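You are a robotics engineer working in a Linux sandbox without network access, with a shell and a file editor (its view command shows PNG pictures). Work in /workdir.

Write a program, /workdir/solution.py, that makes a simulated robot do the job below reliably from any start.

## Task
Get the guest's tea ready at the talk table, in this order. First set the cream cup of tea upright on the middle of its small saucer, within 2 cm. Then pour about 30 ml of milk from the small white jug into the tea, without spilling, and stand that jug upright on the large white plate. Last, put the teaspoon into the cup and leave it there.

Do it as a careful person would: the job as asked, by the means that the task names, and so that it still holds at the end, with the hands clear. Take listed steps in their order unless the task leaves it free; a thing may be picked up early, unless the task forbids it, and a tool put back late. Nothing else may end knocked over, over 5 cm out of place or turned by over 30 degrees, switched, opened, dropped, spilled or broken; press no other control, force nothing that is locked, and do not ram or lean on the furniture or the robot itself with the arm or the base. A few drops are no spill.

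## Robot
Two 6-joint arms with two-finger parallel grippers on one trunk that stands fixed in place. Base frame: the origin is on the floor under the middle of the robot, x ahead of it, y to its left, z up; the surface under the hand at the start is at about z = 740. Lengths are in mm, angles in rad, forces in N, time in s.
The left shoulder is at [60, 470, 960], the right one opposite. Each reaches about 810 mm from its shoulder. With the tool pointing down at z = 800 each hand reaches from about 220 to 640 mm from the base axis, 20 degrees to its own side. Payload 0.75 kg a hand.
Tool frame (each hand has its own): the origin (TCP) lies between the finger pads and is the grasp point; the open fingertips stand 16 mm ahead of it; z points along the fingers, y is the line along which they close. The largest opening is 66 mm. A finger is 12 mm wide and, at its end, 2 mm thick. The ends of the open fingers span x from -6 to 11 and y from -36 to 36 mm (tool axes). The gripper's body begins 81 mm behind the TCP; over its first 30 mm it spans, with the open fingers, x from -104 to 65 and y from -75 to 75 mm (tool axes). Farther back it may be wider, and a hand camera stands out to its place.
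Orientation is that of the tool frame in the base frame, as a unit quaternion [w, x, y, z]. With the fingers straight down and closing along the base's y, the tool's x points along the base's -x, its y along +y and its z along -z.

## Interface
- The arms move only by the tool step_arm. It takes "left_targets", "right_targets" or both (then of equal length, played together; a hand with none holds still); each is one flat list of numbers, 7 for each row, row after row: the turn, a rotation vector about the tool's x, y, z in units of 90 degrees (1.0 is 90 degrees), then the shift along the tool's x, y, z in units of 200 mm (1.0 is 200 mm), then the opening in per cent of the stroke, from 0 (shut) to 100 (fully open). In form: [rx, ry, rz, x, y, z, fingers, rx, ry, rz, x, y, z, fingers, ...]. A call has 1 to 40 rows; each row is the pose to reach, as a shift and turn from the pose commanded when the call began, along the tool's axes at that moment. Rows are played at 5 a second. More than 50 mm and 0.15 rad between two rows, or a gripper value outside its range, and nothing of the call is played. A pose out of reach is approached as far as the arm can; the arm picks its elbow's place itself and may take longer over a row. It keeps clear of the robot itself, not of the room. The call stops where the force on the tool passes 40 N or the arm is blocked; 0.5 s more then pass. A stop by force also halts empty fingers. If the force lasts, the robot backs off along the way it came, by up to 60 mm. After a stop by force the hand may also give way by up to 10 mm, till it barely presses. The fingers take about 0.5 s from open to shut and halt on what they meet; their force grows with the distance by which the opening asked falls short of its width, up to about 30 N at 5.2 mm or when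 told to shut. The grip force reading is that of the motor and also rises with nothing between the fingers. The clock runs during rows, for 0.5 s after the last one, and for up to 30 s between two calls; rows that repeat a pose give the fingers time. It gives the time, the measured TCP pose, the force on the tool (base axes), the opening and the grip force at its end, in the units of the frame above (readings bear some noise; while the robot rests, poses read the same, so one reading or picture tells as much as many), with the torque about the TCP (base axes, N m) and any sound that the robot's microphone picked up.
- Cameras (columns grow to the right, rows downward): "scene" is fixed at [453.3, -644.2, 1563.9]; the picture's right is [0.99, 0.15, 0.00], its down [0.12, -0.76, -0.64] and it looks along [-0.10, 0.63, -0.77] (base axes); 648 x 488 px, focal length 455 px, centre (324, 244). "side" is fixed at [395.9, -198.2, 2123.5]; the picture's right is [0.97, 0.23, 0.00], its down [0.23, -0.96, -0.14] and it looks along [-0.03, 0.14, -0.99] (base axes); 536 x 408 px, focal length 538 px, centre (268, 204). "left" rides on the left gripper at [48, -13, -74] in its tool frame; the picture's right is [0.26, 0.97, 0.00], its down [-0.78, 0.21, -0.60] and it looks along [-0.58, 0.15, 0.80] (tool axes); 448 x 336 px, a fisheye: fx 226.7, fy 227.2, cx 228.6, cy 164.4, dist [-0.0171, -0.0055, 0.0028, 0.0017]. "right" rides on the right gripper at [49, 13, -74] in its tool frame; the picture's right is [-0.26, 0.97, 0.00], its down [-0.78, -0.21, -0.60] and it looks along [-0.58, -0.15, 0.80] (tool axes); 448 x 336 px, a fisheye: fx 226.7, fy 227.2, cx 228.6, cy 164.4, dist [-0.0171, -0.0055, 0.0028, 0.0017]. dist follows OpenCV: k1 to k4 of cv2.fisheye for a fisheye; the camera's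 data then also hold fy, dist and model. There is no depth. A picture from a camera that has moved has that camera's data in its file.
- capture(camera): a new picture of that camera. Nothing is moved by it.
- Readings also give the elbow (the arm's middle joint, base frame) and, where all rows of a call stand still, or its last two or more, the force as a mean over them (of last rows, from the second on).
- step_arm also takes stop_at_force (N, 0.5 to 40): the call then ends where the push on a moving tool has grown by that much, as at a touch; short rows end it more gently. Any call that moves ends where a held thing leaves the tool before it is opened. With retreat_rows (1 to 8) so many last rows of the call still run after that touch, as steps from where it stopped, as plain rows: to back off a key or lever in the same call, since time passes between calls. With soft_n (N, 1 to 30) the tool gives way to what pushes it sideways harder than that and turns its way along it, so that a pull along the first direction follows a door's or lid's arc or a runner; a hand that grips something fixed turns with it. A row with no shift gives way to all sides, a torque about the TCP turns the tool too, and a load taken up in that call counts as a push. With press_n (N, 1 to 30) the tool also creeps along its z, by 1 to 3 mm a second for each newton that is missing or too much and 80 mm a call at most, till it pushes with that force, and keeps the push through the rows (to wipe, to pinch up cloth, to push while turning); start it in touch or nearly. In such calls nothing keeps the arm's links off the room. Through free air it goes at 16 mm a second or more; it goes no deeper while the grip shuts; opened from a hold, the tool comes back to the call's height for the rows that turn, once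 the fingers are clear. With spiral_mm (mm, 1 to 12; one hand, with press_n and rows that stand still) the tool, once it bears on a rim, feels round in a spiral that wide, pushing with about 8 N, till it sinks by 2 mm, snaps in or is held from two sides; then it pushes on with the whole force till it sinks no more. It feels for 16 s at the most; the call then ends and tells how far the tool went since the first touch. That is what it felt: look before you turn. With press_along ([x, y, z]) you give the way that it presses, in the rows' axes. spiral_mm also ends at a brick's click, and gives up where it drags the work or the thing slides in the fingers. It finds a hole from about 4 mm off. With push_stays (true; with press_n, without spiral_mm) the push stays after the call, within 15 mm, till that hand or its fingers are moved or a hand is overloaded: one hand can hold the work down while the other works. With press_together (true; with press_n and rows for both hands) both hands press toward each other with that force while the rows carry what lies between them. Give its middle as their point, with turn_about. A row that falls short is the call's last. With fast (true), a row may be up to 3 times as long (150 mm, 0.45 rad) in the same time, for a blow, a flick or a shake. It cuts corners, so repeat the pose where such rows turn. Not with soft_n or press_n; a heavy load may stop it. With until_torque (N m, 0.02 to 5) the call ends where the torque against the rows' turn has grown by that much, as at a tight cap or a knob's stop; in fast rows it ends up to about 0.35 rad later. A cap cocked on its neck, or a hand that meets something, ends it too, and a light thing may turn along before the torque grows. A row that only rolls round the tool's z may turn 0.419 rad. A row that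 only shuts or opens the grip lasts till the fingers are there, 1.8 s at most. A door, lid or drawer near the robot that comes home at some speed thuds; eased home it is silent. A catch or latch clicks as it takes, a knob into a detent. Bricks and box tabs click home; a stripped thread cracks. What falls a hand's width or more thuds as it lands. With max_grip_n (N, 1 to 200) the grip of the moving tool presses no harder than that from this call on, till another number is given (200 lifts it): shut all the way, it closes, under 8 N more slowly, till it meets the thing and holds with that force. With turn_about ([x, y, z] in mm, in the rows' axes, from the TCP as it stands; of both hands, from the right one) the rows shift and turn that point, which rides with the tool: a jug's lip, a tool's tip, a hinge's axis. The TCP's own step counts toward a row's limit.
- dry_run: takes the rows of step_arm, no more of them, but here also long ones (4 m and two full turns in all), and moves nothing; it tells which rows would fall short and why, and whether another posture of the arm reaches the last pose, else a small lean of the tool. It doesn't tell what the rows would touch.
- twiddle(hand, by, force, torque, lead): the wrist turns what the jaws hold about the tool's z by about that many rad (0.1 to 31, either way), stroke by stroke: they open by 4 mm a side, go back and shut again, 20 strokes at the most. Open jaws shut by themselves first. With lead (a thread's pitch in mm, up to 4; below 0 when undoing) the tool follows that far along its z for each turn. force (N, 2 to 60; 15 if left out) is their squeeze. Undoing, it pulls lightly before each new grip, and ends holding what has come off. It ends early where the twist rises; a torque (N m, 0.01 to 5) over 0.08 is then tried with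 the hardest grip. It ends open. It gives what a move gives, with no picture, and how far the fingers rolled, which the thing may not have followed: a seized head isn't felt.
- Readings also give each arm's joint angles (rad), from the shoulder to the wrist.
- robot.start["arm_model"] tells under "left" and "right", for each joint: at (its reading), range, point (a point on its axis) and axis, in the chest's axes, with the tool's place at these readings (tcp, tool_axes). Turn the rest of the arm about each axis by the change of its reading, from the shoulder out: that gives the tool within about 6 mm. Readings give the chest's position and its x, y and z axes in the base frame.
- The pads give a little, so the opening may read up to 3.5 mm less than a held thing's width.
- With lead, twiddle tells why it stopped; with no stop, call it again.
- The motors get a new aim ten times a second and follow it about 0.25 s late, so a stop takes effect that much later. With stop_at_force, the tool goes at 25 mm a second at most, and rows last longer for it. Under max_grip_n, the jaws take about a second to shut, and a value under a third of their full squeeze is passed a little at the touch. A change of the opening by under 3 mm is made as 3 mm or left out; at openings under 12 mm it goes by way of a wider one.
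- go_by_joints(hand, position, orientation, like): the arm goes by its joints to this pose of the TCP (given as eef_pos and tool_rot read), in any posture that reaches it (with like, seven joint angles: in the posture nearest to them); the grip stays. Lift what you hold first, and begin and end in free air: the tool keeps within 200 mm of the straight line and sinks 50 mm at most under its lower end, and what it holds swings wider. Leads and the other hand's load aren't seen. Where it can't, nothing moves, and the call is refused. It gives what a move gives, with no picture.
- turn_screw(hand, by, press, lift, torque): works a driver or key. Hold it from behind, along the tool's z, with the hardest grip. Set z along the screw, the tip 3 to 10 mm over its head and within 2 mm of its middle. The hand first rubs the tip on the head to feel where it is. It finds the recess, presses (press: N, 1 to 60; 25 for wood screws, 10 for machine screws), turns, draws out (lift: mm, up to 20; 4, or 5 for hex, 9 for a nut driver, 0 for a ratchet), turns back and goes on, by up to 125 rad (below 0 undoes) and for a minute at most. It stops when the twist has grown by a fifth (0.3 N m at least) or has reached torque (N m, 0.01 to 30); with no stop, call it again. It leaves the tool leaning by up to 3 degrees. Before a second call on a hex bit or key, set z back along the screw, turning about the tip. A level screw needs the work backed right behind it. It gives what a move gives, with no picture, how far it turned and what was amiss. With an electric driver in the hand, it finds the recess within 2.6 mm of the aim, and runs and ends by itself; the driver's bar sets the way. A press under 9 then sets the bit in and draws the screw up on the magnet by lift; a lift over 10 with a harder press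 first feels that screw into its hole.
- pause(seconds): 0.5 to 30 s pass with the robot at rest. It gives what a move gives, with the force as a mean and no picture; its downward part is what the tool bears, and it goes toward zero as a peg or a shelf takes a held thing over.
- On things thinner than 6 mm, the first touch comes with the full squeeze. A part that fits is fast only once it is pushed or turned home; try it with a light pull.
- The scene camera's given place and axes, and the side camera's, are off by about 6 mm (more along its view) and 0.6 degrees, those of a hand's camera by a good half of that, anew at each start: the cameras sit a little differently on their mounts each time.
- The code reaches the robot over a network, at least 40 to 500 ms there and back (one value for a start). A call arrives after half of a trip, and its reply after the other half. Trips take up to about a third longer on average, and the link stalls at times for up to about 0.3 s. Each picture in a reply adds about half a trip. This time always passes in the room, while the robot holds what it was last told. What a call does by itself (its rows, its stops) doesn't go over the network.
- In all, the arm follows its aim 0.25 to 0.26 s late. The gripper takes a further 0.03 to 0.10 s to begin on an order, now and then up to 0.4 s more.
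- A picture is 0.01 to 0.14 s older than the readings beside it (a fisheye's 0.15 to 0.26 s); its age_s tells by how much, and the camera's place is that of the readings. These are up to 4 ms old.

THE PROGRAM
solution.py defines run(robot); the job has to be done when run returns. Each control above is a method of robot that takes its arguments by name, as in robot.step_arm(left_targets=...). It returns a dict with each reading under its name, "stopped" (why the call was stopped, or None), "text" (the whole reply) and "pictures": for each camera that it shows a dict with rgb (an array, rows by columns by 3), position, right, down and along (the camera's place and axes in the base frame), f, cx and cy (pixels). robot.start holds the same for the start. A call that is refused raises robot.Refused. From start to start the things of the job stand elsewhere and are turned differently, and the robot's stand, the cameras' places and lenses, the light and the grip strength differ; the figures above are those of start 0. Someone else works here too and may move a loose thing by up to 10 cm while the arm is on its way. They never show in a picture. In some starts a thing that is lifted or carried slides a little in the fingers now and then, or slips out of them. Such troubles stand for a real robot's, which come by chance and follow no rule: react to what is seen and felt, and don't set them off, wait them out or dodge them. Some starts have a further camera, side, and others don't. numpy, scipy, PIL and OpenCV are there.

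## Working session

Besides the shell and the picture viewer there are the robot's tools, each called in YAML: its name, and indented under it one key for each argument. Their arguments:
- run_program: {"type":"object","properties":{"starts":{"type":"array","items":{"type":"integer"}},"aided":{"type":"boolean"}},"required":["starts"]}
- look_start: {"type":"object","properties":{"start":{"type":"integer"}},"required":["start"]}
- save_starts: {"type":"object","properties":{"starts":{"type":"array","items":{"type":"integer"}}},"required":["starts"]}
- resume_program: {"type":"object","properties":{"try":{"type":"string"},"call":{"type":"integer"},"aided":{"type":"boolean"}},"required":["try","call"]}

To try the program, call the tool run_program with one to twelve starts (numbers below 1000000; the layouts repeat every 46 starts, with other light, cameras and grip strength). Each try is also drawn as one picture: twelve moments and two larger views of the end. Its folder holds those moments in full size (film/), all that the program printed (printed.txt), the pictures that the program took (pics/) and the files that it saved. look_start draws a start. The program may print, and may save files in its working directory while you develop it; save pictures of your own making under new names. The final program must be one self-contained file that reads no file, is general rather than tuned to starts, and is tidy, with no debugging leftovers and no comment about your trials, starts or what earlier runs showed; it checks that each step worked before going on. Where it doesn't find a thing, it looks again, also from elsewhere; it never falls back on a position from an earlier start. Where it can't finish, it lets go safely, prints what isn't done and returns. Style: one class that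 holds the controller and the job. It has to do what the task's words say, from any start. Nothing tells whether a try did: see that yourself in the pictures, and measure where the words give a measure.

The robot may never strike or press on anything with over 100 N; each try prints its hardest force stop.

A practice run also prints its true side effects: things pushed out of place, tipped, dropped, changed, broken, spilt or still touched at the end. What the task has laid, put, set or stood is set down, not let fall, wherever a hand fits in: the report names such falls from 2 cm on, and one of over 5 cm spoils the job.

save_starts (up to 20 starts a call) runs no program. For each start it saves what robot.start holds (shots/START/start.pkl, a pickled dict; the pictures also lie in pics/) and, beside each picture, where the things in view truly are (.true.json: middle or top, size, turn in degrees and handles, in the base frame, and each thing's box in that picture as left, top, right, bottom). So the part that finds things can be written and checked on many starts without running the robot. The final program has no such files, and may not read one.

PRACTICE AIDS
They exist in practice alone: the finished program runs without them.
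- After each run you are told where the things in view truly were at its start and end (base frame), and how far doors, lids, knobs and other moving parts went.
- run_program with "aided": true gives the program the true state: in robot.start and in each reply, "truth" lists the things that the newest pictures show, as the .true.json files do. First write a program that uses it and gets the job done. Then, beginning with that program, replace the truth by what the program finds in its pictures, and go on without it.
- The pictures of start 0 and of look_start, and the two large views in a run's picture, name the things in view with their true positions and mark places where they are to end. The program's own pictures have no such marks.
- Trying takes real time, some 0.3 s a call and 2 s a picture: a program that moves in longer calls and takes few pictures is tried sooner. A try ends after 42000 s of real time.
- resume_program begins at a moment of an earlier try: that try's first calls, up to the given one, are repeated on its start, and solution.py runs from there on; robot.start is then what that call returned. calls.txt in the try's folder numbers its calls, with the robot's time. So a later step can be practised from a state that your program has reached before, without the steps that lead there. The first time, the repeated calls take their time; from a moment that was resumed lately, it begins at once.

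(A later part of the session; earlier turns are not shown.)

```bash
cd /workdir && cat src/h_job.py
```

```text
    # ------------------------------------------------------------ taking and setting down

    def gripping(self, name):
        low, high = GRASPS[name].widths
        return low <= self.width(self.holder(name)) <= high

    def firm(self, name):
        """Whether a held vessel has neither swung nor slid far in the fingers."""
        if name not in HANDLED:
            return True
        grips = self.value[name], self.arms[self.holder(name)].taken
        now, at_first = [apply(inverse(grip), PAD)[2] for grip in grips]
        return (tilt_of(inverse(grips[1]) @ grips[0]) < SWING_HIGH
                and now < min(at_first + SLIDE_HIGH, GRASPS[name].brink))

    def check_hold(self, name, *witnesses):
        """Look at a held thing, so that its place in the fingers is known again."""
        witnesses = witnesses if name in HANDLED else ()
        views = [self.look(camera) for camera in (self.holder(name), *witnesses)]
        if not self.gripping(name):
            raise Hitch(f"the {name} left the fingers")
        if any(view.match.get(name, 1) < FOUND for view in views[1:]):
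            self.track_held(name, views)

    def pick(self, name, plan):
        hand, planned = plan.hand, self.where(name)

        def above(height):
            return lifted(self.where(name), height) @ plan.grasp

        self.park(other_than(hand))
        self.travel(hand, above(HOVER), within=6)
        for height, pace in ((APPROACH, 10), (0, 6)):
            if not self.confirm(name, hand, *self.fixed) or self.moved(name, planned) > NEAR:
                raise Hitch(f"the {name} is not where it was seen")
            if height:
                self.set_grip(hand, GRASPS[name].opening)
            self.straight(hand, above(height), pace=pace, within=1.5)
        self.look(hand)
        self.settle(hand, above(0), 2.0)
        self.set_grip(hand, 0)
        self.arms[hand].taken = inverse(self.where(hand)) @ self.where(name)
        self.assume(name, self.arms[hand].taken, spread(1, 1), hand)
        if not self.gripping(name):
            raise Hitch(f"the fingers missed the {name}")
        self.arms[hand].load = GRASPS[name].mass
        self.straight(hand, lifted(self.where(hand), LIFT), pace=6, within=6)
        self.check_hold(name, *self.fixed)

    def move_held(self, name, place, **options):
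        self.straight(self.holder(name), place @ inverse(self.value[name]), **options)

    def carry(self, name, way):
        """Follow the way leg by leg; False where the thing shifts in the fingers before the last."""
        hand, grip = self.holder(name), self.value[name]
        run = np.r_[0, np.cumsum(stride(hand, way.path) + 1e-6)]
        for leg in pairwise(np.linspace(0, run[-1], int(run[-1] / 150) + 2)):
            if leg[0] and (not self.firm(name) or norm((self.value[name] - grip)[:3, 3]) > 10):
                return False
            self.follow(hand, resampled(way.path, run, np.linspace(*leg, 16)), pace=14, within=12)
            self.check_hold(name, *self.fixed)
        return True

    def let_go(self, name, place, deviation):
        """Open the fingers and draw them back from a thing that now rests near place."""
        hand = self.holder(name)
        self.assume(name, place, deviation)
        self.arms[hand].load = 0.0
        self.set_grip(hand, GRASPS[name].opening)
        self.withdraw(hand)

    def upright(self, name, z):
        T = self.where(name)
        return pose(rot_z(heading(T[:3, 0])), [*T[:2, 3], z])

    def set_down(self, name, place):
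        """Lower a held thing till it stands; one that hangs badly is left to right itself."""
        hand = self.holder(name)
        if self.firm(name) and self.where(name)[2, 3] > place[2, 3] + 8:
            self.move_held(name, lifted(place, 8), pace=6, within=2.5)
            self.check_hold(name)
        for depth in (1.5, 4, 7):
            pinch = apply(inverse(self.value[name]), PAD)
            drop = apply(place, pinch) - apply(self.where(name), pinch) - depth * UP
            self.straight(hand, shifted(self.where(hand), drop), pace=4, within=None)
            self.check_hold(name)
            if self.where(name)[2, 3] < place[2, 3] + 2.5:
                break
        self.let_go(name, self.upright(name, place[2, 3]), spread([1, 1, 5], [4, 4, 1]))
        self.look(hand)
        self.park(hand)

    def free_below(self, name):
        """Whether a held vessel can go straight down to the table."""
        hand = self.holder(name)
        down = solve_arm(hand, lifted(self.where(hand), [TABLE - self.where(name)[2, 3]]))
        return name in HANDLED and self.clearance(hand, down, 12, ON_TABLE.touching)[0] > 2

    def put_aside(self, name):
        """Stand a held thing on the table right below, or else on the nearest free patch."""
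        here, below = self.where(name), self.upright(name, TABLE)
        if self.free_below(name):
            return self.set_down(name, below)
        far, azimuth = grid([20, 40, 65, 90, 120, 160, 210], np.arange(12) * 30 * DEG)
        around = shifted(below, far[:, None] * level(azimuth))
        for place in around[(np.clip(around[:, :2, 3], *CLEAR_AREA) == around[:, :2, 3]).all(1)]:
            steps = lifted(place, [np.clip(here[2, 3] - TABLE, 10, APPROACH), 0])
            way = self.way_to(name, here, goal_at(None, steps[None], ON_TABLE.touching))
            if way:
                self.follow(self.holder(name), way.path, pace=10, within=12)
                return self.set_down(name, place)
        raise Hitch(f"there is no room to put the {name} down")

    def bring(self, name, goal, *later):
        """Get the thing to the goal's first step, if need be by way of stops on the table."""
        self.seek(goal.on)
        picks = 0
        for _ in range(16):
            if self.holder(name) and not self.firm(name):
                self.put_aside(name)
            if not self.holder(name):
                self.seek(goal.on)
                self.seek(name)
                plans = [self.plan(name, goal, *later), later and self.plan(name, goal)]
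                self.pick(name, self.or_relay(name, goal, safest(plans, 2), picks))
                picks += 1
                continue
            self.look_around()
            aim = self.where(goal.on)[:3, 3]
            way = self.or_relay(name, goal, self.way_to(name, self.where(name), goal), picks)
            if not self.carry(name, way):
                continue
            if way.goal is not goal:
                self.set_down(name, way.steps[-1])
                continue
            self.seek(goal.on, self.holder(name))
            shift = self.where(goal.on)[:3, 3] - aim
            if norm(shift) < NEAR:
                return shifted(way.steps, shift)
        raise Hitch(f"the {name} did not get to the {goal.on}")

    # ------------------------------------------------------------ the job

    def seated(self, name):
        seat = self.steps_of(SEATS[name])[0, -1]
        return not self.holder(name) and norm((self.where(name) - seat)[:3, 3]) < 12

    def seat(self, name):
        """Stand the cup on the middle of the saucer, or the jug on the plate."""
        goal = SEATS[name]
        if name not in self.value or goal.on not in self.value or not self.seated(name):
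            self.set_down(name, self.bring(name, goal)[-1])
        self.seek(name)
        self.seek(goal.on)
        if not self.seated(name):
            raise Hitch(f"the {name} is off its {goal.on}")

    def tea_level(self, view, eye):
        """Height of the tea where it meets the far wall, seen from eye in the cup's frame."""
        z = np.arange((self.tea_before or TEA_LEVEL - 2) - 3.5, 62, 0.1)
        around = heading(-eye[:3, 3]) + np.linspace(-54, 54, 55) * DEG
        wall = (TEA_RADIUS * level(around) + z[:, None, None] * UP).reshape(-1, 3)
        uv, to_jug = project(view.picture, eye, wall), inverse(self.where("jug")) @ self.where("cup")
        seen = (in_sight(view, uv) & through_mouth(wall, eye[:3, 3], 4.5)
                & ~behind(self.shapes["jug"], apply(to_jug, wall), apply(to_jug, eye[:3, 3]), 8))
        colours = sample(blur(view.rgb, 0.5), uv.reshape(len(z), -1, 2))
        colours = np.ma.array(colours, mask=np.repeat(~seen, 3))
        steps = colours[16:] - colours[:-16]
        change = norm(np.ma.median(steps, 1).filled(0)) * (steps[..., 0].count(1) > 10)
        z, peak = z[8:-8], change.argmax()
        if change[peak] < 7:
            raise Hitch("the tea's level cannot be seen")
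        weight = np.maximum(change - 0.6 * change[peak], 0) * (np.abs(z - z[peak]) < 2.5)
        return weight @ z / weight.sum()

    def tilt_jug(self, steps, end, pace):
        """Tilt the jug along the pouring steps, from where it truly is."""
        hand, jug = self.holder("jug"), self.where("jug")
        share = np.clip(np.linspace(pour_tilt(jug), end, 12), 0, POUR_TILTS[-1]) / POUR_TILTS[1]
        index = np.minimum(share.astype(int), len(steps) - 2)
        poses = [nudged(steps[i], part * twist_between(steps[i], steps[i + 1]))
                 for i, part in zip(index, share - index)]
        astray = twist_between(poses[0], jug)
        poses = [nudged(T, left * astray) for T, left in zip(poses, np.linspace(1, 0, len(poses)))]
        self.follow(hand, solve_arm(hand, poses @ inverse(self.value["jug"])), pace=pace, within=9)

    def check_jug(self):
        self.check_hold("jug")
        if not self.firm("jug"):
            raise Hitch("the jug slid in the fingers")

    def pour_watched(self, steps, watcher):
        """Pour in doses; after each, the other hand's camera reads the level of the tea at rest."""
        def measure():
            view = self.look(watcher, after=1.5)
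            eye = seen_from @ inverse(stated_pose(first.picture)) @ stated_pose(view.picture)
            matches.append(self.match_at(view, "cup", self.where(f"{watcher} camera") @ inverse(eye)))
            if matches[-1] < max(0.6 * matches[0], 0.25):
                raise Hitch("the cup is not to be seen")
            height = self.tea_level(view, eye)
            self.tea_before = self.tea_before or height
            self.poured = (height - self.tea_before) * ML_PER_MM

        first, matches = self.look(watcher, after=1.5), []
        seen_from = inverse(self.where("cup")) @ self.where(f"{watcher} camera")
        self.shapes["cup"] = cup_shape()
        self.deepest -= 2 * DEG
        measure()
        while self.poured < MILK - 3 and self.deepest < POUR_TILTS[-1]:
            self.deepest += np.clip((MILK - 1.5 - self.poured) / ML_PER_RAD, 0.4 * DEG, 4.5 * DEG)
            self.tilt_jug(steps, self.deepest, 7)
            self.robot.pause(seconds=2)
            self.tilt_jug(steps, self.deepest - 7 * DEG, 7)
            self.check_jug()
            measure()

    def pour_milk(self):
        steps = self.bring("jug", POURING, SEATS["jug"])
        hand, watcher = self.holder("jug"), other_than(self.holder("jug"))
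        self.check_jug()
        try:
            self.tilt_jug(steps, DRY_TILT, 12)
            self.check_jug()
            pour = np.nan_to_num(solve_arm(hand, steps @ inverse(self.value["jug"])))
            if not self.go_to_any(watcher, self.tea_viewpoints(watcher, pour)):
                raise Hitch("no camera can watch the tea")
            self.pour_watched(steps, watcher)
        finally:
            if self.gripping("jug"):
                if pour_tilt(self.where("jug")) > DRY_TILT + 4 * DEG:
                    self.tilt_jug(steps, DRY_TILT, 12)
                self.park(watcher)
                self.tilt_jug(steps, 0, 14)
        self.check_hold("jug")
        if self.poured < MILK - 6:
            raise Unfinished(f"only {self.poured:.0f} ml of milk went into the tea")

    def add_spoon(self):
        steps = self.bring("spoon", DIPPING)
        hand = self.holder("spoon")
        self.move_held("spoon", steps[0], pace=7, within=3)
        self.move_held("spoon", steps[-1], pace=7, within=None)
        if not self.gripping("spoon"):
            raise Hitch("the spoon left the fingers")
        leaning = rot_z(heading(steps[-1, :3, 0])) @ rot_y(52 * DEG)
        tip = apply(steps[-1], SPOON_TIP) + 6 * level(heading(steps[-1, :3, 0])) - 3 * UP
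        self.let_go("spoon", pose(leaning, tip - leaning @ SPOON_TIP), spread([20, 20, 20], 8))
        seen = any(self.look(camera).match.get("spoon", 0) > MATCH for camera in (hand, *self.fixed))
        self.park(hand)
        if not seen:
            self.forget("spoon")
            raise Hitch("the spoon is not to be seen in the cup")

    def check_seats(self):
        self.look_around()
        for name, goal in SEATS.items():
            if not self.seated(name):
                raise Unfinished(f"the {name} is no longer on its {goal.on}")

    def recover(self):
        """Open a hand that has lost its thing; put down or lift clear what is still held."""
        for hand in HANDS:
            for name in self.held_by(hand):
                if not self.gripping(name):
                    self.let_go(name, self.upright(name, TABLE + 2), spread([3, 3, 12], [12, 12, 3]))
                    continue
                self.check_hold(name, *self.fixed)
                if self.free_below(name):
                    self.put_aside(name)
                elif self.firm(name) and self.clearance(hand, self.joints(hand)[None])[0] < 15:
                    self.follow(hand, rising(hand, self.joints(hand), 20), pace=6, within=10)
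            if not self.held_by(hand):
                self.park(hand)

    def attempt(self, step):
        self.dead_ends = 0
        for self.setbacks in range(7):
            try:
                if self.setbacks:
                    self.recover()
                return step()
            except Hitch as hitch:
                reason = hitch
        raise Unfinished(reason)

    def let_go_safely(self):
        self.recover()
        for name in [name for hand in HANDS for name in self.held_by(hand)]:
            self.put_aside(name)

    def run(self):
        steps = {"set the cup on its saucer": lambda: self.seat("cup"),
                 "pour 30 ml of milk into the tea": self.pour_milk,
                 "stand the jug on the plate": lambda: self.seat("jug"),
                 "put the spoon into the cup": self.add_spoon,
                 "leave all in its place": self.check_seats}
        try:
            self.attempt(self.survey)
            for words, step in list(steps.items()):
                self.attempt(step)
                del steps[words]
        except Unfinished as reason:
            with suppress(Unfinished):
                self.attempt(self.let_go_safely)
            print(f"Not done, as {reason}: {'; '.join(steps)}.")
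```

```bash
cd /workdir && cat src/a_geom.py src/b_vision.py src/c_shapes.py
```

```text
"""Tea service: cup on its saucer, 30 ml of milk, jug on the plate, spoon in the cup.

Outlines of the things are matched to the edges in each picture. One filter estimates from
these matches where the things are and how far the cameras and the arms are off their readings.
Lengths are in mm and angles in rad. A pose is a 4 x 4 matrix; most helpers also take stacks.
"""
from contextlib import contextmanager, suppress
from itertools import islice, pairwise, product
from types import SimpleNamespace as Record

import cv2
import numpy as np
from scipy.interpolate import CubicSpline, PchipInterpolator
from scipy.spatial import cKDTree
from scipy.spatial.transform import Rotation

DEG = np.pi / 180
UP = np.array([0.0, 0.0, 1.0])
TABLE = 740.0


# ---------------------------------------------------------------- poses

def norm(v):
    return np.linalg.norm(v, axis=-1)


def unit(v):
    return v / (norm(v)[..., None] + 1e-12)


def rot(v):
    return cv2.Rodrigues(np.asarray(v, float))[0]


def rot_about(axis, angle):
    i, j = (axis + 1) % 3, (axis + 2) % 3
    R = np.zeros(np.shape(angle) + (3, 3))
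    R[..., axis, axis] = 1
    R[..., i, i] = R[..., j, j] = np.cos(angle)
    R[..., j, i], R[..., i, j] = np.sin(angle), -np.sin(angle)
    return R


def rot_x(angle):
    return rot_about(0, angle)


def rot_y(angle):
    return rot_about(1, angle)


def rot_z(angle):
    return rot_about(2, angle)


def rot_vector(R):
    return Rotation.from_matrix(R).as_rotvec()


def transposed(R):
    return np.swapaxes(R, -1, -2)


def pose(R=np.eye(3), p=(0, 0, 0)):
    T = np.zeros(np.broadcast_shapes(R.shape[:-2], np.shape(p)[:-1]) + (4, 4))
    T[..., :3, :3], T[..., :3, 3], T[..., 3, 3] = R, p, 1
    return T


def inverse(T):
    R = transposed(T[..., :3, :3])
    return pose(R, -(R @ T[..., :3, 3:])[..., 0])


def apply(T, points):
    points = np.asarray(points, float)
    shift = T[..., :3, 3] if points.ndim == 1 else T[..., None, :3, 3]
    return points @ transposed(T[..., :3, :3]) + shift


def shifted(T, by):
    return pose(T[..., :3, :3], T[..., :3, 3] + by)


def nudged(T, twist):
    """T turned about its own origin and shifted, both in the axes it is given in."""
    return pose(rot(twist[:3]) @ T[:3, :3], T[:3, 3] + twist[3:])


def twist_between(A, B):
    return np.r_[rot_vector(B[:3, :3] @ A[:3, :3].T), B[:3, 3] - A[:3, 3]]


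def heading(v):
    return np.arctan2(v[..., 1], v[..., 0])


def level(a):
    return np.stack([np.cos(a), np.sin(a), 0 * a], -1)


def wrap(a):
    return (a + np.pi) % (2 * np.pi) - np.pi


def tilt_of(T):
    return np.arccos(np.clip(T[..., 2, 2], -1, 1))


def pointing(azimuth, pitch):
    """Tool axes with level jaws, the fingers heading to azimuth and pitch below level."""
    return rot_z(azimuth) @ rot_y(pitch + np.pi / 2)


def grid(*axes):
    return [axis.ravel() for axis in np.meshgrid(*axes, indexing="ij")]


def eased(count):
    return (1 - np.cos(np.linspace(0, np.pi, count + 1))) / 2

# ---------------------------------------------------------------- pictures

def stated_pose(picture):
    u, _, v = np.linalg.svd(np.c_[picture["right"], picture["down"], picture["along"]])
    return pose(u @ v, picture["position"])


def project(picture, camera, points):
    c = (points - camera[:3, 3]) @ camera[:3, :3]
    if "dist" in picture:
        r = np.hypot(c[..., 0], c[..., 1]) + 1e-9
        angle = np.minimum(np.arctan2(r, c[..., 2]), 1.5)
        scale = angle * np.polyval([*picture["dist"][::-1], 1], angle ** 2) / r
    else:
        scale = 1 / np.maximum(c[..., 2], 1.0)
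    return np.stack([picture["cx"] + picture["f"] * scale * c[..., 0],
                     picture["cy"] + picture.get("fy", picture["f"]) * scale * c[..., 1]], -1)


def sample(image, uv):
    uv = uv.astype(np.float32)
    return cv2.remap(image, uv[..., 0], uv[..., 1], cv2.INTER_LINEAR,
                     borderMode=cv2.BORDER_REPLICATE)


def blur(image, sigma):
    return cv2.GaussianBlur(image, (0, 0), sigma)


def gradient(image):
    return np.dstack([cv2.Sobel(image, cv2.CV_32F, 1, 0), cv2.Sobel(image, cv2.CV_32F, 0, 1)]) / 8


def make_view(name, picture):
    """A picture with its edge maps: 16 directions of falling brightness, 8 of any change."""
    rgb = picture["rgb"].astype(np.float32)
    grey = rgb.mean(2)
    tint = rgb[..., 2] - rgb[..., :2].mean(2)
    lit = (grey > 110) & (grey < 250)
    channels, floors = [], []
    for plane, sigma in ((grey, 0.7), (tint, 1.0)):
        fine = gradient(blur(plane, sigma))
        size = norm(fine)
        floor = max(2.2 * np.median(size[lit]), 1.5) if lit.any() else 2.0
        sharp = np.maximum(size - 0.8 * norm(gradient(blur(plane, 2.5))), 0)
        sharp *= (size / (cv2.dilate(size, np.ones((3, 3))) + 1e-3)) ** 2
        strength = sharp ** 2 / (sharp ** 2 + floor ** 2)
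        falls = [-(fine @ level(k * np.pi / 8)[:2].astype(np.float32)) / (size + 1e-3)
                 for k in range(16)]
        channels.append(np.array([strength * np.maximum(f, 0) ** 6 for f in falls]))
        floors.append(floor)
    either = np.maximum(*channels)
    either = np.maximum(either[:8], either[8:])
    maps = np.concatenate([np.maximum(channels[0], 0.3 * np.concatenate([either] * 2)), either])
    planes = np.dstack([blur(grey, 0.6) / floors[0], blur(tint, 0.9) / floors[1]])
    return Record(name=name, picture=picture, rgb=rgb, grey=grey, planes=planes, maps=maps,
                  spread={}, blind=np.zeros(grey.shape, bool), match={})


def edge_maps(view, reach):
    """The edge maps widened by reach pixels, less the clutter around."""
    if reach not in view.spread:
        disc = cv2.getStructuringElement(cv2.MORPH_ELLIPSE, (2 * reach + 1,) * 2)
        maps = [blur(cv2.dilate(m * ~view.blind, disc), 0.6 + 0.6 * reach) for m in view.maps]
        width = 4 * reach + 13
        maps = np.array([m - 0.8 * cv2.blur(m, (width, width)) for m in maps])
        maps[:, view.blind] = 0
        maps[:, [0, -1]] = maps[:, :, [0, -1]] = 0
        view.spread[reach] = (120 * maps).round().astype(np.int8)
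    return view.spread[reach]


def edge_support(view, reach, uv, normal, polarity):
    """How well each point lies on an edge of its direction; uv may stack many guesses."""
    maps = edge_maps(view, reach)
    turn = np.round(np.arctan2(normal[..., 1], normal[..., 0]) * 8 / np.pi).astype(int)
    channel = np.where(polarity == 0, 16 + turn % 8, (turn + 8 * (polarity > 0)) % 16)
    u = np.clip(uv[..., 0] + 0.5, 0, maps.shape[2] - 1).astype(np.int16)
    v = np.clip(uv[..., 1] + 0.5, 0, maps.shape[1] - 1).astype(np.int16)
    return maps[channel, v, u] / np.float32(120)


def in_sight(view, uv):
    rows, columns = view.blind.shape
    u = np.clip(uv[..., 0] + 0.5, 0, columns - 1).astype(int)
    v = np.clip(uv[..., 1] + 0.5, 0, rows - 1).astype(int)
    return (u > 2) & (u < columns - 3) & (v > 2) & (v < rows - 3) & ~view.blind[v, u]


def nearest_edges(view, uv, normal, polarity, reach):
    """Offset along each normal to the most likely edge, and how clear that edge is."""
    steps = np.arange(-reach - 1.5, reach + 1.51, 0.5)
    line = uv[:, None] + steps[:, None] * normal[:, None]
    along = (normal[:, ::-1] * [1, -1])[:, None]
    profile = sum(sample(view.planes, line + k * along) for k in (-1.5, 0, 1.5)) / 3
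    slope = profile[:, 2:] - profile[:, :-2]
    size = np.hypot(slope[..., 0], 0.7 * slope[..., 1])
    before, here, after = size[:, :-2], size[:, 1:-1], size[:, 2:]
    offset = steps[2:-2] - 0.25 * (after - before) / np.minimum(after + before - 2 * here, -1e-6)
    clear = here ** 2 / (here ** 2 + 1.2) * ((here >= after) & (here > before))
    clear *= np.where(slope[:, 1:-1, 0] * polarity[:, None] < 0, 0.25, 1.0)
    best = np.argmax(clear * np.minimum(here, 8) ** 0.3 * np.exp(-1.4 * (offset / reach) ** 2), 1)
    rows = np.arange(len(uv))
    return np.clip(offset[rows, best], -reach, reach), clear[rows, best]


# ---------------------------------------------------------------- outlines
# An outline is a table of short tube pieces: centre, tangent, radius, slope of the radius,
# the side that is seen, and whether the picture turns darker (-1) or lighter (1) beyond it.

def band(centres, radius=0.0, sides=(1, -1), polarity=(0, 0), slope=0.0):
    centres = np.asarray(centres, float)
    tangents = unit(np.gradient(centres, axis=0))
    ones = np.ones(len(centres))
    return np.vstack([np.c_[centres, tangents, radius * ones, slope * ones, side * ones, dark * ones]
                      for side, dark in zip(sides, polarity)])


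def circle(radius, z, count=200):
    a = np.linspace(0, 2 * np.pi, count, endpoint=False)
    return np.c_[radius * np.cos(a), radius * np.sin(a), z + 0 * a]


def turned_wall(heights, radii, low, high):
    profile = PchipInterpolator(heights, radii)
    z = np.linspace(low, high, 240)
    return band(np.c_[0 * z, 0 * z, z], profile(z), slope=profile(z, 1))


def loop(xs, zs, count=90):
    xz = CubicSpline(range(len(xs)), np.c_[xs, zs])(np.linspace(0, len(xs) - 1, count))
    return np.insert(xz, 1, 0, axis=1)


def silhouette(pieces, eye):
    """Where the sight lines from eye graze the pieces: points, normals, and which exist."""
    centre, tangent = pieces[:, :3], pieces[:, 3:6]
    radius, slope, side = pieces[:, 6:7], pieces[:, 7:8], pieces[:, 8:9]
    height = ((eye - centre) * tangent).sum(1, keepdims=True)
    across = eye - centre - height * tangent
    cosine = (radius + slope * height) / (norm(across)[:, None] + 1e-9)
    exists = np.abs(cosine[:, 0]) < 0.995
    cosine = np.clip(cosine, -1, 1)
    out = cosine * unit(across) + side * np.sqrt(1 - cosine ** 2) * np.cross(tangent, unit(across))
    return centre + radius * out, unit(out - slope * tangent), exists


def behind(shape, points, eye, slack):
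    """Which points the shape's round body hides from eye, all in the shape's frame."""
    ray, half = unit(eye - points), shape.heights[-1] / 2
    size = np.hypot(half, max(shape.radii))
    first = np.clip(((half * UP - points) * ray).sum(1) - size, 2, norm(eye - points))
    p = points[:, None] + (first[:, None] + np.arange(0, 2 * size, 4))[..., None] * ray[:, None]
    wall = np.interp(p[..., 2], shape.heights, shape.radii, left=-99, right=-99)
    return (np.hypot(p[..., 0], p[..., 1]) < wall + slack).any(1)


def outline(shape, place, picture, camera, spacing=3.0):
    """The shape's visible outline at place, thinned to about spacing pixels."""
    eye = apply(inverse(place), camera[:3, 3])
    points, normals, exists = silhouette(shape.pieces, eye)
    uv = project(picture, camera, apply(place, points))
    run = np.cumsum(np.minimum(norm(np.diff(uv, axis=0)), spacing)) // spacing
    index = 1 + np.flatnonzero((np.diff(run, prepend=0) > 0) & exists[1:])
    if shape.shows:
        index = index[shape.shows(shape, points[index], normals[index], shape.pieces[index], eye)]
    world = apply(place, points[index])
    normal = unit(project(picture, camera, world + 0.2 * normals[index] @ place[:3, :3].T) - uv[index])
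    return Record(points=world, uv=uv[index], normal=normal, polarity=shape.pieces[index, 9])


def part_of(line, keep):
    return Record(**{key: value[keep] for key, value in vars(line).items()})


def pixel_slopes(picture, camera, line):
    """How each outline point's pixel moves with the point: n x 2 x 3."""
    return np.stack([project(picture, camera, line.points + 0.01 * axis) - line.uv
                     for axis in np.eye(3)], -1) / 0.01


# ---------------------------------------------------------------- the things
# Each stands on z = 0 about its z axis. Handles point along x; the spoon's bowl does too.

def thing(heights, radii, pieces, shows=None, knobs=(), turns=False):
    return Record(heights=heights, radii=radii, pieces=np.vstack(pieces), shows=shows,
                  knobs=np.reshape(knobs, (-1, 4)), turns=turns)


def knobs_along(centres, radius):
    return np.c_[centres, np.full(len(centres), radius)]


def through_mouth(points, eye, slack):
    """Which points inside the cup the eye sees over its rim."""
    at_rim = points + (CUP_RIM[1] - points[:, 2:]) / (eye[2] - points[:, 2:]) * (eye - points)
    return (norm(at_rim[:, :2]) < CUP_RIM[0] - slack) & (eye[2] > CUP_RIM[1])


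def cup_shape(tea_level=None):
    def shows(shape, points, normals, pieces, eye):
        foot_top = (pieces[:, 2] < 15) & (pieces[:, 9] < 0) & (normals[:, 2] > -0.1)
        return np.where(pieces[:, 9] > 0, through_mouth(points, eye, 3),
                        ~behind(shape, points, eye, -1) & ~foot_top)

    heights, radii = [0, 5, 13, 22, 36, 54, 71], [29, 33, 41.0, 42.3, 42.1, 42.7, 44.3]
    handle = loop([40.1, 52.7, 64, 67.3, 58.1, 40.2], [16.4, 23.6, 34.6, 53.2, 64.4, 61])[9:-9]
    pieces = [turned_wall(heights[2:], radii[2:], 15, 69), band(handle, 4.0),
              band(circle(*CUP_RIM), 1.6, polarity=(0, -1)),
              band(circle(31.7, 13.4), 9.1, (1,), (-1,))]
    if tea_level:
        pieces.append(band(circle(TEA_RADIUS, tea_level), 0, (1,), (1,)))
    return thing(heights, radii, pieces, shows, knobs_along(handle[::8], 6), turns=True)


def jug_shape():
    def shows(shape, points, normals, pieces, eye):
        under_spout = (pieces[:, 6] > 15) & (points[:, 2] > 76) & (points[:, 0] < -18)
        return ~behind(shape, points, eye, -1) & ~under_spout

    heights = [0, 8, 20, 32, 44, 56, 68, 80, 90, 98]
    radii = [27.2, 30.5, 34.1, 37.0, 36.3, 33.6, 31.3, 29.0, 29.6, 30.5]
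    around = np.linspace(-np.pi, np.pi, 200, endpoint=False)
    rim = circle(29.5 + 7.5 * np.exp(-np.abs(around / 0.35) ** 1.8), 99.8)
    handle = loop([33.2, 55.8, 70.3, 64.5, 48.5, 27.7], [33.4, 37.5, 62, 80.1, 87.5, 82.1])[6:-9]
    pieces = [turned_wall(heights, radii, 4, 95), band(rim, 1.2, polarity=(0, -1)),
              band(handle, 5.2)]
    knobs = np.vstack([knobs_along(handle[::6], 6), [-30, 0, 96, 8]])
    return thing(heights, radii, pieces, shows, knobs, turns=True)


def dish_shape(radius, height, lip):
    return thing([0, height + 2], [0.6 * radius, radius + lip],
                 [band(circle(radius, height, 320), lip, (1,), (-1,))])


def glass_shape():
    heights, radii = [0, 150], [33, 37.5]
    return thing(heights, radii, [turned_wall(heights, radii, 5, 145),
                                  band(circle(36.3, 149), 1.0, polarity=(1, 1))])


def spoon_shape():
    a = np.linspace(-155, 155, 70) * DEG
    bowl = np.c_[47.1 + 21.3 * np.cos(a), 12.9 * np.sin(a) * (1 - 0.11 * np.cos(a)), 9.6 + 0 * a]
    x = np.linspace(-65, 17, 50)
    width, z = PchipInterpolator([-66, -50, -25, 0, 18], [
        [3.5, 2.2], [3.4, 1.6], [2.35, 6.3], [1.2, 11.0], [0.9, 13.5]])(x).T
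    a = np.linspace(105, 255, 9) * DEG
    end = np.c_[4 * np.cos(a) - 64, 3.5 * np.sin(a), 2.2 + 0 * a]
    edges = bowl, np.c_[x, width, z][::-1], end, np.c_[x, -width, z]
    knobs = np.vstack([knobs_along(np.c_[x, 0 * x, z][::7], 5), [38, 0, 5, 12], [56, 0, 5, 12]])
    return thing([0, 1], [0, 0], [band(edge, 0.8, (1,), (1,)) for edge in edges],
                 knobs=knobs, turns=True)


def skin(shape):
    """Points that cover the thing's outside."""
    rings = [circle(radius, z, 14) for z, radius in zip(shape.heights, shape.radii) if radius]
    corners = np.vstack([np.eye(3), -np.eye(3)])
    return np.vstack(rings + [knob[:3] + knob[3] * corners for knob in shape.knobs])


def gap_to(shape, place, points):
    """Distance of each point from the thing, taken as solid."""
    local = apply(inverse(place), points)
    z = local[..., 2]
    side = norm(local[..., :2]) - np.interp(z, shape.heights, shape.radii)
    end = np.maximum(z - shape.heights[-1], -z)
    gap = np.hypot(np.maximum(side, 0), np.maximum(end, 0)) + np.minimum(np.maximum(side, end), 0)
    near = gap < 90
    for *centre, radius in shape.knobs:
        gap[near] = np.minimum(gap[near], norm(local[near] - centre) - radius)
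    return gap


CUP_RIM = 42.6, 72.4
TEA_RADIUS = 39.7
TEA_LEVEL = 44.0
LIP = np.array([-38.0, 0.0, 100.0])
SPOON_TIP = np.array([68.4, 0.0, 8.0])
```

```bash
cd /workdir && cat src/d_arm.py src/d_grips.py
```

```text
# ---------------------------------------------------------------- the arms

HANDS = {"left": -1.0, "right": 1.0}
UPPER_ARM = np.array([60.0, 0.0, 300.0])
FOREARM, WRIST_TO_TCP = 300.0, 199.8
JOINTS_LOW = np.array([-1.5, -1.0, 0.78, -2.6, 0.25, -2.85])
JOINTS_HIGH = np.array([2.2, 1.12, 2.7, 2.6, 2.08, 2.85])
MOMENT_EASY, MOMENT_HIGH = 11.7, 12.85


def other_than(hand):
    return "left" if hand == "right" else "right"


def shoulder(hand):
    return np.array([60.0, -470.0 * HANDS[hand], 960.0])


def parked(hand):
    """Out of the other arm's way and of the fixed cameras' view of the table."""
    return pose(pointing(-20 * DEG * HANDS[hand], 90 * DEG), [255, -560 * HANDS[hand], 1030])


def arm_frames(hand, q):
    """The tool's pose, and each joint's axis and a point on it."""
    side = HANDS[hand]
    upper = rot_z(side * q[..., 0]) @ rot_y(q[..., 1])
    fore = upper @ rot_y(q[..., 2] - np.pi / 2) @ rot_x(side * q[..., 3])
    tool = fore @ rot_y(q[..., 4]) @ rot_x(side * q[..., 5]) @ rot_y(np.pi / 2)
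    elbow = shoulder(hand) + upper @ UPPER_ARM
    wrist = elbow + FOREARM * fore[..., 0]
    base = shoulder(hand) + 0 * elbow
    axes = [side * UP + 0 * elbow, upper[..., 1], upper[..., 1],
            side * fore[..., 0], fore[..., 1], side * tool[..., 2]]
    return (pose(tool, wrist + WRIST_TO_TCP * tool[..., 2]), np.stack(axes, -2),
            np.stack([base, base, elbow, wrist, wrist, wrist], -2))


def tool_pose(hand, q):
    return arm_frames(hand, q)[0]


def solve_arm(hand, T):
    """Joint angles for the tool's pose with the wrist bent down; NaN where out of reach."""
    side, upper = HANDS[hand], norm(UPPER_ARM)
    wrist = T[..., :3, 3] - WRIST_TO_TCP * T[..., :3, 2] - shoulder(hand)
    waist, far = heading(wrist), norm(wrist)
    rise = np.arcsin(wrist[..., 2] / far)
    far = np.where(far < upper + FOREARM, far, np.nan)
    lift = np.arccos((upper ** 2 + far ** 2 - FOREARM ** 2) / (2 * upper * far)) + rise
    dip = np.arccos((FOREARM ** 2 + far ** 2 - upper ** 2) / (2 * FOREARM * far)) - rise
    lean = np.arctan2(UPPER_ARM[2], UPPER_ARM[0]) - lift
    M = transposed(rot_z(waist) @ rot_y(dip)) @ T[..., :3, :3] @ rot_y(-np.pi / 2)
    return np.stack([side * waist, lean, dip - lean + np.pi / 2,
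                     side * np.arctan2(M[..., 1, 0], -M[..., 2, 0]),
                     np.arccos(np.clip(M[..., 0, 0], -1, 1)),
                     side * np.arctan2(M[..., 0, 1], M[..., 0, 2])], -1)


def shoulder_moment(q, load):
    """What the arm's own weight and a load in kg put on the shoulder, in N m."""
    lean, dip = q[..., 1], q[..., 1] + q[..., 2] - np.pi / 2
    elbow = UPPER_ARM[0] * np.cos(lean) + UPPER_ARM[2] * np.sin(lean)
    wrist = elbow + FOREARM * np.cos(dip)
    ahead = np.cos(dip) * np.cos(q[..., 4]) - np.sin(dip) * np.sin(q[..., 4]) * np.cos(q[..., 3])
    return 9.81e-3 * (0.9 * (elbow + 1.5 * wrist + 80 * ahead) + load * (wrist + WRIST_TO_TCP * ahead))


def joint_margin(q, load=0.0):
    """Room to the nearest joint limit or to the most that the shoulder can lift, in rad."""
    room = np.minimum(q - JOINTS_LOW, JOINTS_HIGH - q) * [1, 1, 0.6, 1, 1, 1]
    strength = np.minimum(0.25 * (MOMENT_HIGH - shoulder_moment(q, load)),
                          3 * (q[..., 2] - 0.64 - 0.38 * load))
    return np.nan_to_num(np.minimum(room.min(-1), strength), nan=-9)


def path_margin(q, load=0.0):
    """The least joint margin along each path; negative where the wrist would flip."""
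    jump = np.nan_to_num(np.abs(np.diff(q, axis=-2))).max((-1, -2), initial=0)
    return np.where(jump < 0.7, joint_margin(q, load).min(-1), -9)


def joint_lags(q, load):
    """How far weight and friction leave each joint off its command, turning back and forward."""
    moment = shoulder_moment(q, load)
    return DEG * np.array([[0.18, 0.2 + 0.26 * moment, 0.7, 0.15, 0.3, 0.15],
                           [-0.17, 0.04 * moment, -0.2, -0.23, -0.15, -0.3]])


def lag_shares(way):
    """Weights of the two lags for joints that last turned this way, from -1 to 1."""
    return np.array([1 - way, 1 + way]) / 2


def stretched(q, load):
    """Whether friction would read as a collision if shoulder and elbow turned opposite ways."""
    return q[..., 2] < 0.97 + 0.4 * load


def resampled(path, run, along):
    return np.stack([np.interp(along, run, q) for q in path.T], 1)


def stairs(hand, path, load):
    """The path in legs; a stretched arm rises by one of shoulder and elbow, then sinks by the other."""
    step, far = np.diff(path, axis=0), stretched(path, load)
    opposed = (step[:, 1] * step[:, 2] < 0) & (far[:-1] | far[1:])
    legs, done = [], 0
    for first, last in np.flatnonzero(np.diff(np.r_[0, opposed, 0])).reshape(-1, 2):
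        rise = (np.abs(path[last] - path[first])[1:3] * [2 * FOREARM, FOREARM]).min()
        if rise > 3:
            q = resampled(path, range(len(path)), np.linspace(first, last, 2 * int(rise / 25) + 3))
            tops = q[1::2].copy()
            tops[:, 1:3] = np.minimum(q[:-1:2], q[2::2])[:, 1:3]
            T, _, points = arm_frames(hand, q[1::2])
            q[1::2] = solve_arm(hand, shifted(T, (arm_frames(hand, tops)[2] - points)[:, -1]))
            legs += [path[done:first + 1], *np.stack([q[:-1], q[1:]], 1)]
            done = last
    return [leg for leg in [*legs, path[done:]] if len(leg) > 1]


def slab(sections, spacing):
    """Points on a body given by rectangles: rows of z, x from, x to, y from, y to."""
    sections = np.array(sections, float)
    spans = np.ptp(sections[:, 0]), np.ptp(sections[:, 1:3]), np.ptp(sections[:, 3:])
    w, u, v = grid(*[np.linspace(0, 1, int(span / spacing) + 2) for span in spans])
    z = sections[0, 0] + w * spans[0]
    x0, x1, y0, y1 = [np.interp(z, sections[:, 0], column) for column in sections[:, 1:].T]
    on_face = (w % 1 == 0) | (u % 1 == 0) | (v % 1 == 0)
    return np.c_[x0 + u * (x1 - x0), y0 + v * (y1 - y0), z][on_face]


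def finger_parts(width, spacing):
    """Convex parts of both fingers, in the tool's frame."""
    sections = [[-81, -26, 18, 7, 26], [-56, -27, 19, 7, 26], [-47, -25, 27, 6.5, 26],
                [-36, -21, 20, 5, 23], [-8, -11, 13, 2.5, 13], [17, -2, 8, 0, 2.3]]
    parts = [slab(sections[i:j], spacing) + [0, width / 2, 0] for i, j in ((0, 4), (3, 6))]
    return parts + [part * [1, -1, 1] for part in parts]


def finger_shape(width):
    """The finger edges that a hand's own camera sees against the room."""
    outer = CubicSpline([0, 0.5, 1], [[8, 2.2, 16.9], [12.9, 13.1, -8], [17.5, 22.2, -30]])
    edges = [outer(np.linspace(1, 0.05, 38)), np.linspace([7.1, 0, 16.9], [-0.8, 0, 16.9], 10),
             np.linspace([-2.1, 0.1, 15.8], [-25.9, 6.7, -50], 59)]
    return thing([0, 1], [0, 0], [band((edge + [0, width / 2, 0]) * [1, side, 1], 0, (side,), (1,))
                                  for side in (1, -1) for edge in edges])


HAND_PARTS = [slab([[-111, -30, 30, -75, 75], [-81, -30, 30, -75, 75]], 25),
              slab([[-115, -104, 0, -40, 40], [-78, -104, 0, -40, 40]], 25),
              slab([[-125, 20, 68, -35, 35], [-68, 30, 68, -35, 35]], 25),
              slab([[-225, -35, 35, -35, 35], [-111, -45, 45, -45, 45]], 35)]
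LINK = slab([[0, -35, 35, -35, 35], [300, -35, 35, -35, 35]], 40)


def arm_parts(hand, q):
    """Convex parts of the arm behind the fingers, in the base frame."""
    T, axes, points = arm_frames(hand, q)
    parts = [apply(T, part) for part in HAND_PARTS]
    for joint in (1, 2):
        along = unit(points[..., joint + 1, :] - points[..., joint, :])
        R = np.stack([np.cross(axes[..., joint, :], along), axes[..., joint, :], along], -1)
        parts.append(apply(pose(R, points[..., joint, :]), LINK))
    return parts


def stride(hand, path):
    """Length of each step of a joint path, a rad of turn counting as 300 mm."""
    T = tool_pose(hand, path)
    turn = norm(rot_vector(transposed(T[:-1, :3, :3]) @ T[1:, :3, :3]))
    joint = np.abs(np.diff(path, axis=0)).max(1)
    return np.maximum(norm(np.diff(T[:, :3, 3], axis=0)), 300 * np.maximum(turn, joint))


def blend(A, B, count=12):
    """Poses along the straight way from A to B."""
    twist = twist_between(A, B)
    return np.array([nudged(A, share * twist) for share in np.linspace(0, 1, count)])


def rising(hand, q, by):
    """The joint path straight up, or up and toward the shoulder where the arm is too short."""
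    T = tool_pose(hand, q)
    inward = level(heading(shoulder(hand) - T[:3, 3]))
    for back in (0, 0.3, 0.8):
        path = solve_arm(hand, blend(T, shifted(T, by * (UP + back * inward)), 6))
        if joint_margin(path).min() >= min(0, joint_margin(q)) - 0.05:
            return path
    return q[None]


def gap_to_room(points):
    """Distance from the table, the robot's own platform and whatever stands at the ends."""
    x, y, z = np.moveaxis(points, -1, 0)
    platform = np.maximum(x - 182, z - 836)
    ends = np.maximum(np.maximum(450 - np.abs(y), 400 - x), z - 990)
    return np.minimum(z - TABLE, np.minimum(platform, ends))


# ---------------------------------------------------------------- grasps and goals
# Grasps are tool poses in a thing's frame; all are entered and left from straight above.
# A goal is a table of a carried thing's poses, options by steps, set at another thing's place.

PAD = np.array([3.0, 0.0, 17.0])
LIFT, APPROACH, HOVER = 20.0, 30.0, 65.0
TWIST_HIGH, SWING_HIGH, SLIDE_HIGH = 0.33, 17 * DEG, 7.5
DRY_TILT = 35 * DEG
POUR_TILTS = np.arange(0, 71, 5) * DEG


def lifted(T, heights):
    return shifted(T, np.multiply.outer(heights, UP))


def pinches(turns, tips, sags, costs, **hold):
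    """Grasps with the fingertips at tips, as made and as they are once the thing hangs."""
    hanging = Rotation.from_rotvec(sags).as_matrix() @ turns
    return Record(poses=pose(turns, tips - turns @ PAD), hanging=pose(hanging, tips - hanging @ PAD),
                  costs=costs, **hold)


def wall_pinches(radius, rim, sectors, leans, **hold):
    """One finger inside the vessel and one outside; the more they lean, the less deep.

    Leans below zero are kept small, as they bring the fingers' broad edge down on the rim.
    """
    around, way, lean = grid(np.r_[sectors, -sectors] * DEG, [-np.pi / 2, np.pi / 2], leans * DEG)
    depth = np.interp(lean, [20 * DEG, 45 * DEG], [23, 14]) + np.minimum(lean, 0) / (10 * DEG)
    tips = (radius * level(around) + np.outer(rim - depth, UP)
            + level(around + way) * (depth * np.tan(lean) / 2)[:, None])
    return pinches(pointing(around + way, np.pi / 2 - lean), tips,
                   4.5 * DEG * level(around + np.pi / 2), 0.5 * (lean - 15 * DEG) ** 2,
                   widths=(2.0, 10.0), brink=rim - 9, **hold)


def stem_pinches():
    """Across the spoon's handle, with the fingertips just clear of the table."""
    way, lean, roll = grid([0, np.pi], np.arange(-40, 41, 10) * DEG, np.array([-10, 0, 10]) * DEG)
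    tips = np.c_[-28 + 0 * lean, 0 * lean, 0.8 + 5 * np.abs(np.sin(lean)) + 5 * np.abs(roll)]
    return pinches(rot_x(roll) @ pointing(way, np.pi / 2 - lean), tips, 0 * tips,
                   0.5 * lean ** 2 + 2 * np.abs(roll), widths=(1.5, 9.5), opening=24, mass=0.02)


def all_round(steps):
    return pose(rot_z(np.arange(24) * 15 * DEG))[:, None] @ steps


def goal_at(on, steps, touching=(), watched=False):
    return Record(on=on, steps=steps, touching=touching, watched=watched)


def standing_on(dish, hover, seat):
    return goal_at(dish, all_round(lifted(pose(), [hover, seat])), [dish])


def pouring():
    """The jug from upright beside the cup through POUR_TILTS, its lip coming in over the rim."""
    tilts, out, up = np.array([[0, 12, 24, 36, 48, 60, 72], [86, 62, 38, 20, 13, 12, 12],
                               [50, 52, 52, 46, 36, 24, 15]])
    lip = PchipInterpolator(tilts * DEG, np.c_[out, 0 * out, CUP_RIM[1] + up])(POUR_TILTS)
    steps = pose(rot_y(-POUR_TILTS), lip - rot_y(-POUR_TILTS) @ LIP)
    belly, share = apply(steps, [0, 0, 32]), np.clip(2 - POUR_TILTS / DRY_TILT * 2, 0, 1)
    swung = [shifted(steps, apply(pose(rot_z(swing * share)), belly[:, None])[:, 0] - belly)
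             for swing in np.array([0, -45, 45, -90, 90]) * DEG]
    return goal_at("cup", np.concatenate([all_round(steps) for steps in swung]), watched=True)


def dipping():
    """The spoon above the cup, and with its tip just off the bottom."""
    tips = np.array([[16, 0, CUP_RIM[1] + 18], [16, 0, 10]])
    steps = [all_round(pose(R, tips - R @ SPOON_TIP)) for R in rot_y(np.array([58, 66, 74]) * DEG)]
    return goal_at("cup", np.concatenate(steps), ["cup", "saucer"])


def reach_of(hand, steps, grasps, load):
    """Least joint margin along the steps, for each grasp and each option.

    There is none where a tilted thing's weight would twist it round between the pads.
    """
    def margin(tool):
        twist = load * np.abs((np.cross(steps[..., :3, 2], UP) * tool[..., :3, 1]).sum(-1)).max(-1)
        return np.where(twist < TWIST_HIGH, path_margin(solve_arm(hand, tool), load), -9)

    return np.reshape([margin(steps @ grasp) for grasp in grasps], (len(grasps), len(steps)))


def safest(options, count):
    """The least risky of so many options; the longer the search, the more risk ends it."""
    best = None
    for tried, option in enumerate(islice(options, count)):
        if option and (not best or option.risk < best.risk):
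            best = option
        if best and best.risk <= 6 * tried + 2:
            break
    return best


def pour_tilt(jug):
    return np.arctan2(jug[2, 0], jug[2, 2])


GRASPS = dict(cup=wall_pinches(41.5, CUP_RIM[1], np.r_[40:180:10], np.r_[-30:41:10, 45],
                               opening=32, mass=0.35),
              jug=wall_pinches(28.5, LIP[2], np.r_[40, 50, 60, 80, 90, 100, 105],
                               np.r_[-20:31:10, 35, 40], opening=30, mass=0.37),
              spoon=stem_pinches())
SEATS = dict(cup=standing_on("saucer", 31, 5.0), jug=standing_on("plate", 35, 5.5))
POURING, DIPPING, ON_TABLE = pouring(), dipping(), standing_on(None, LIFT, 0)
```

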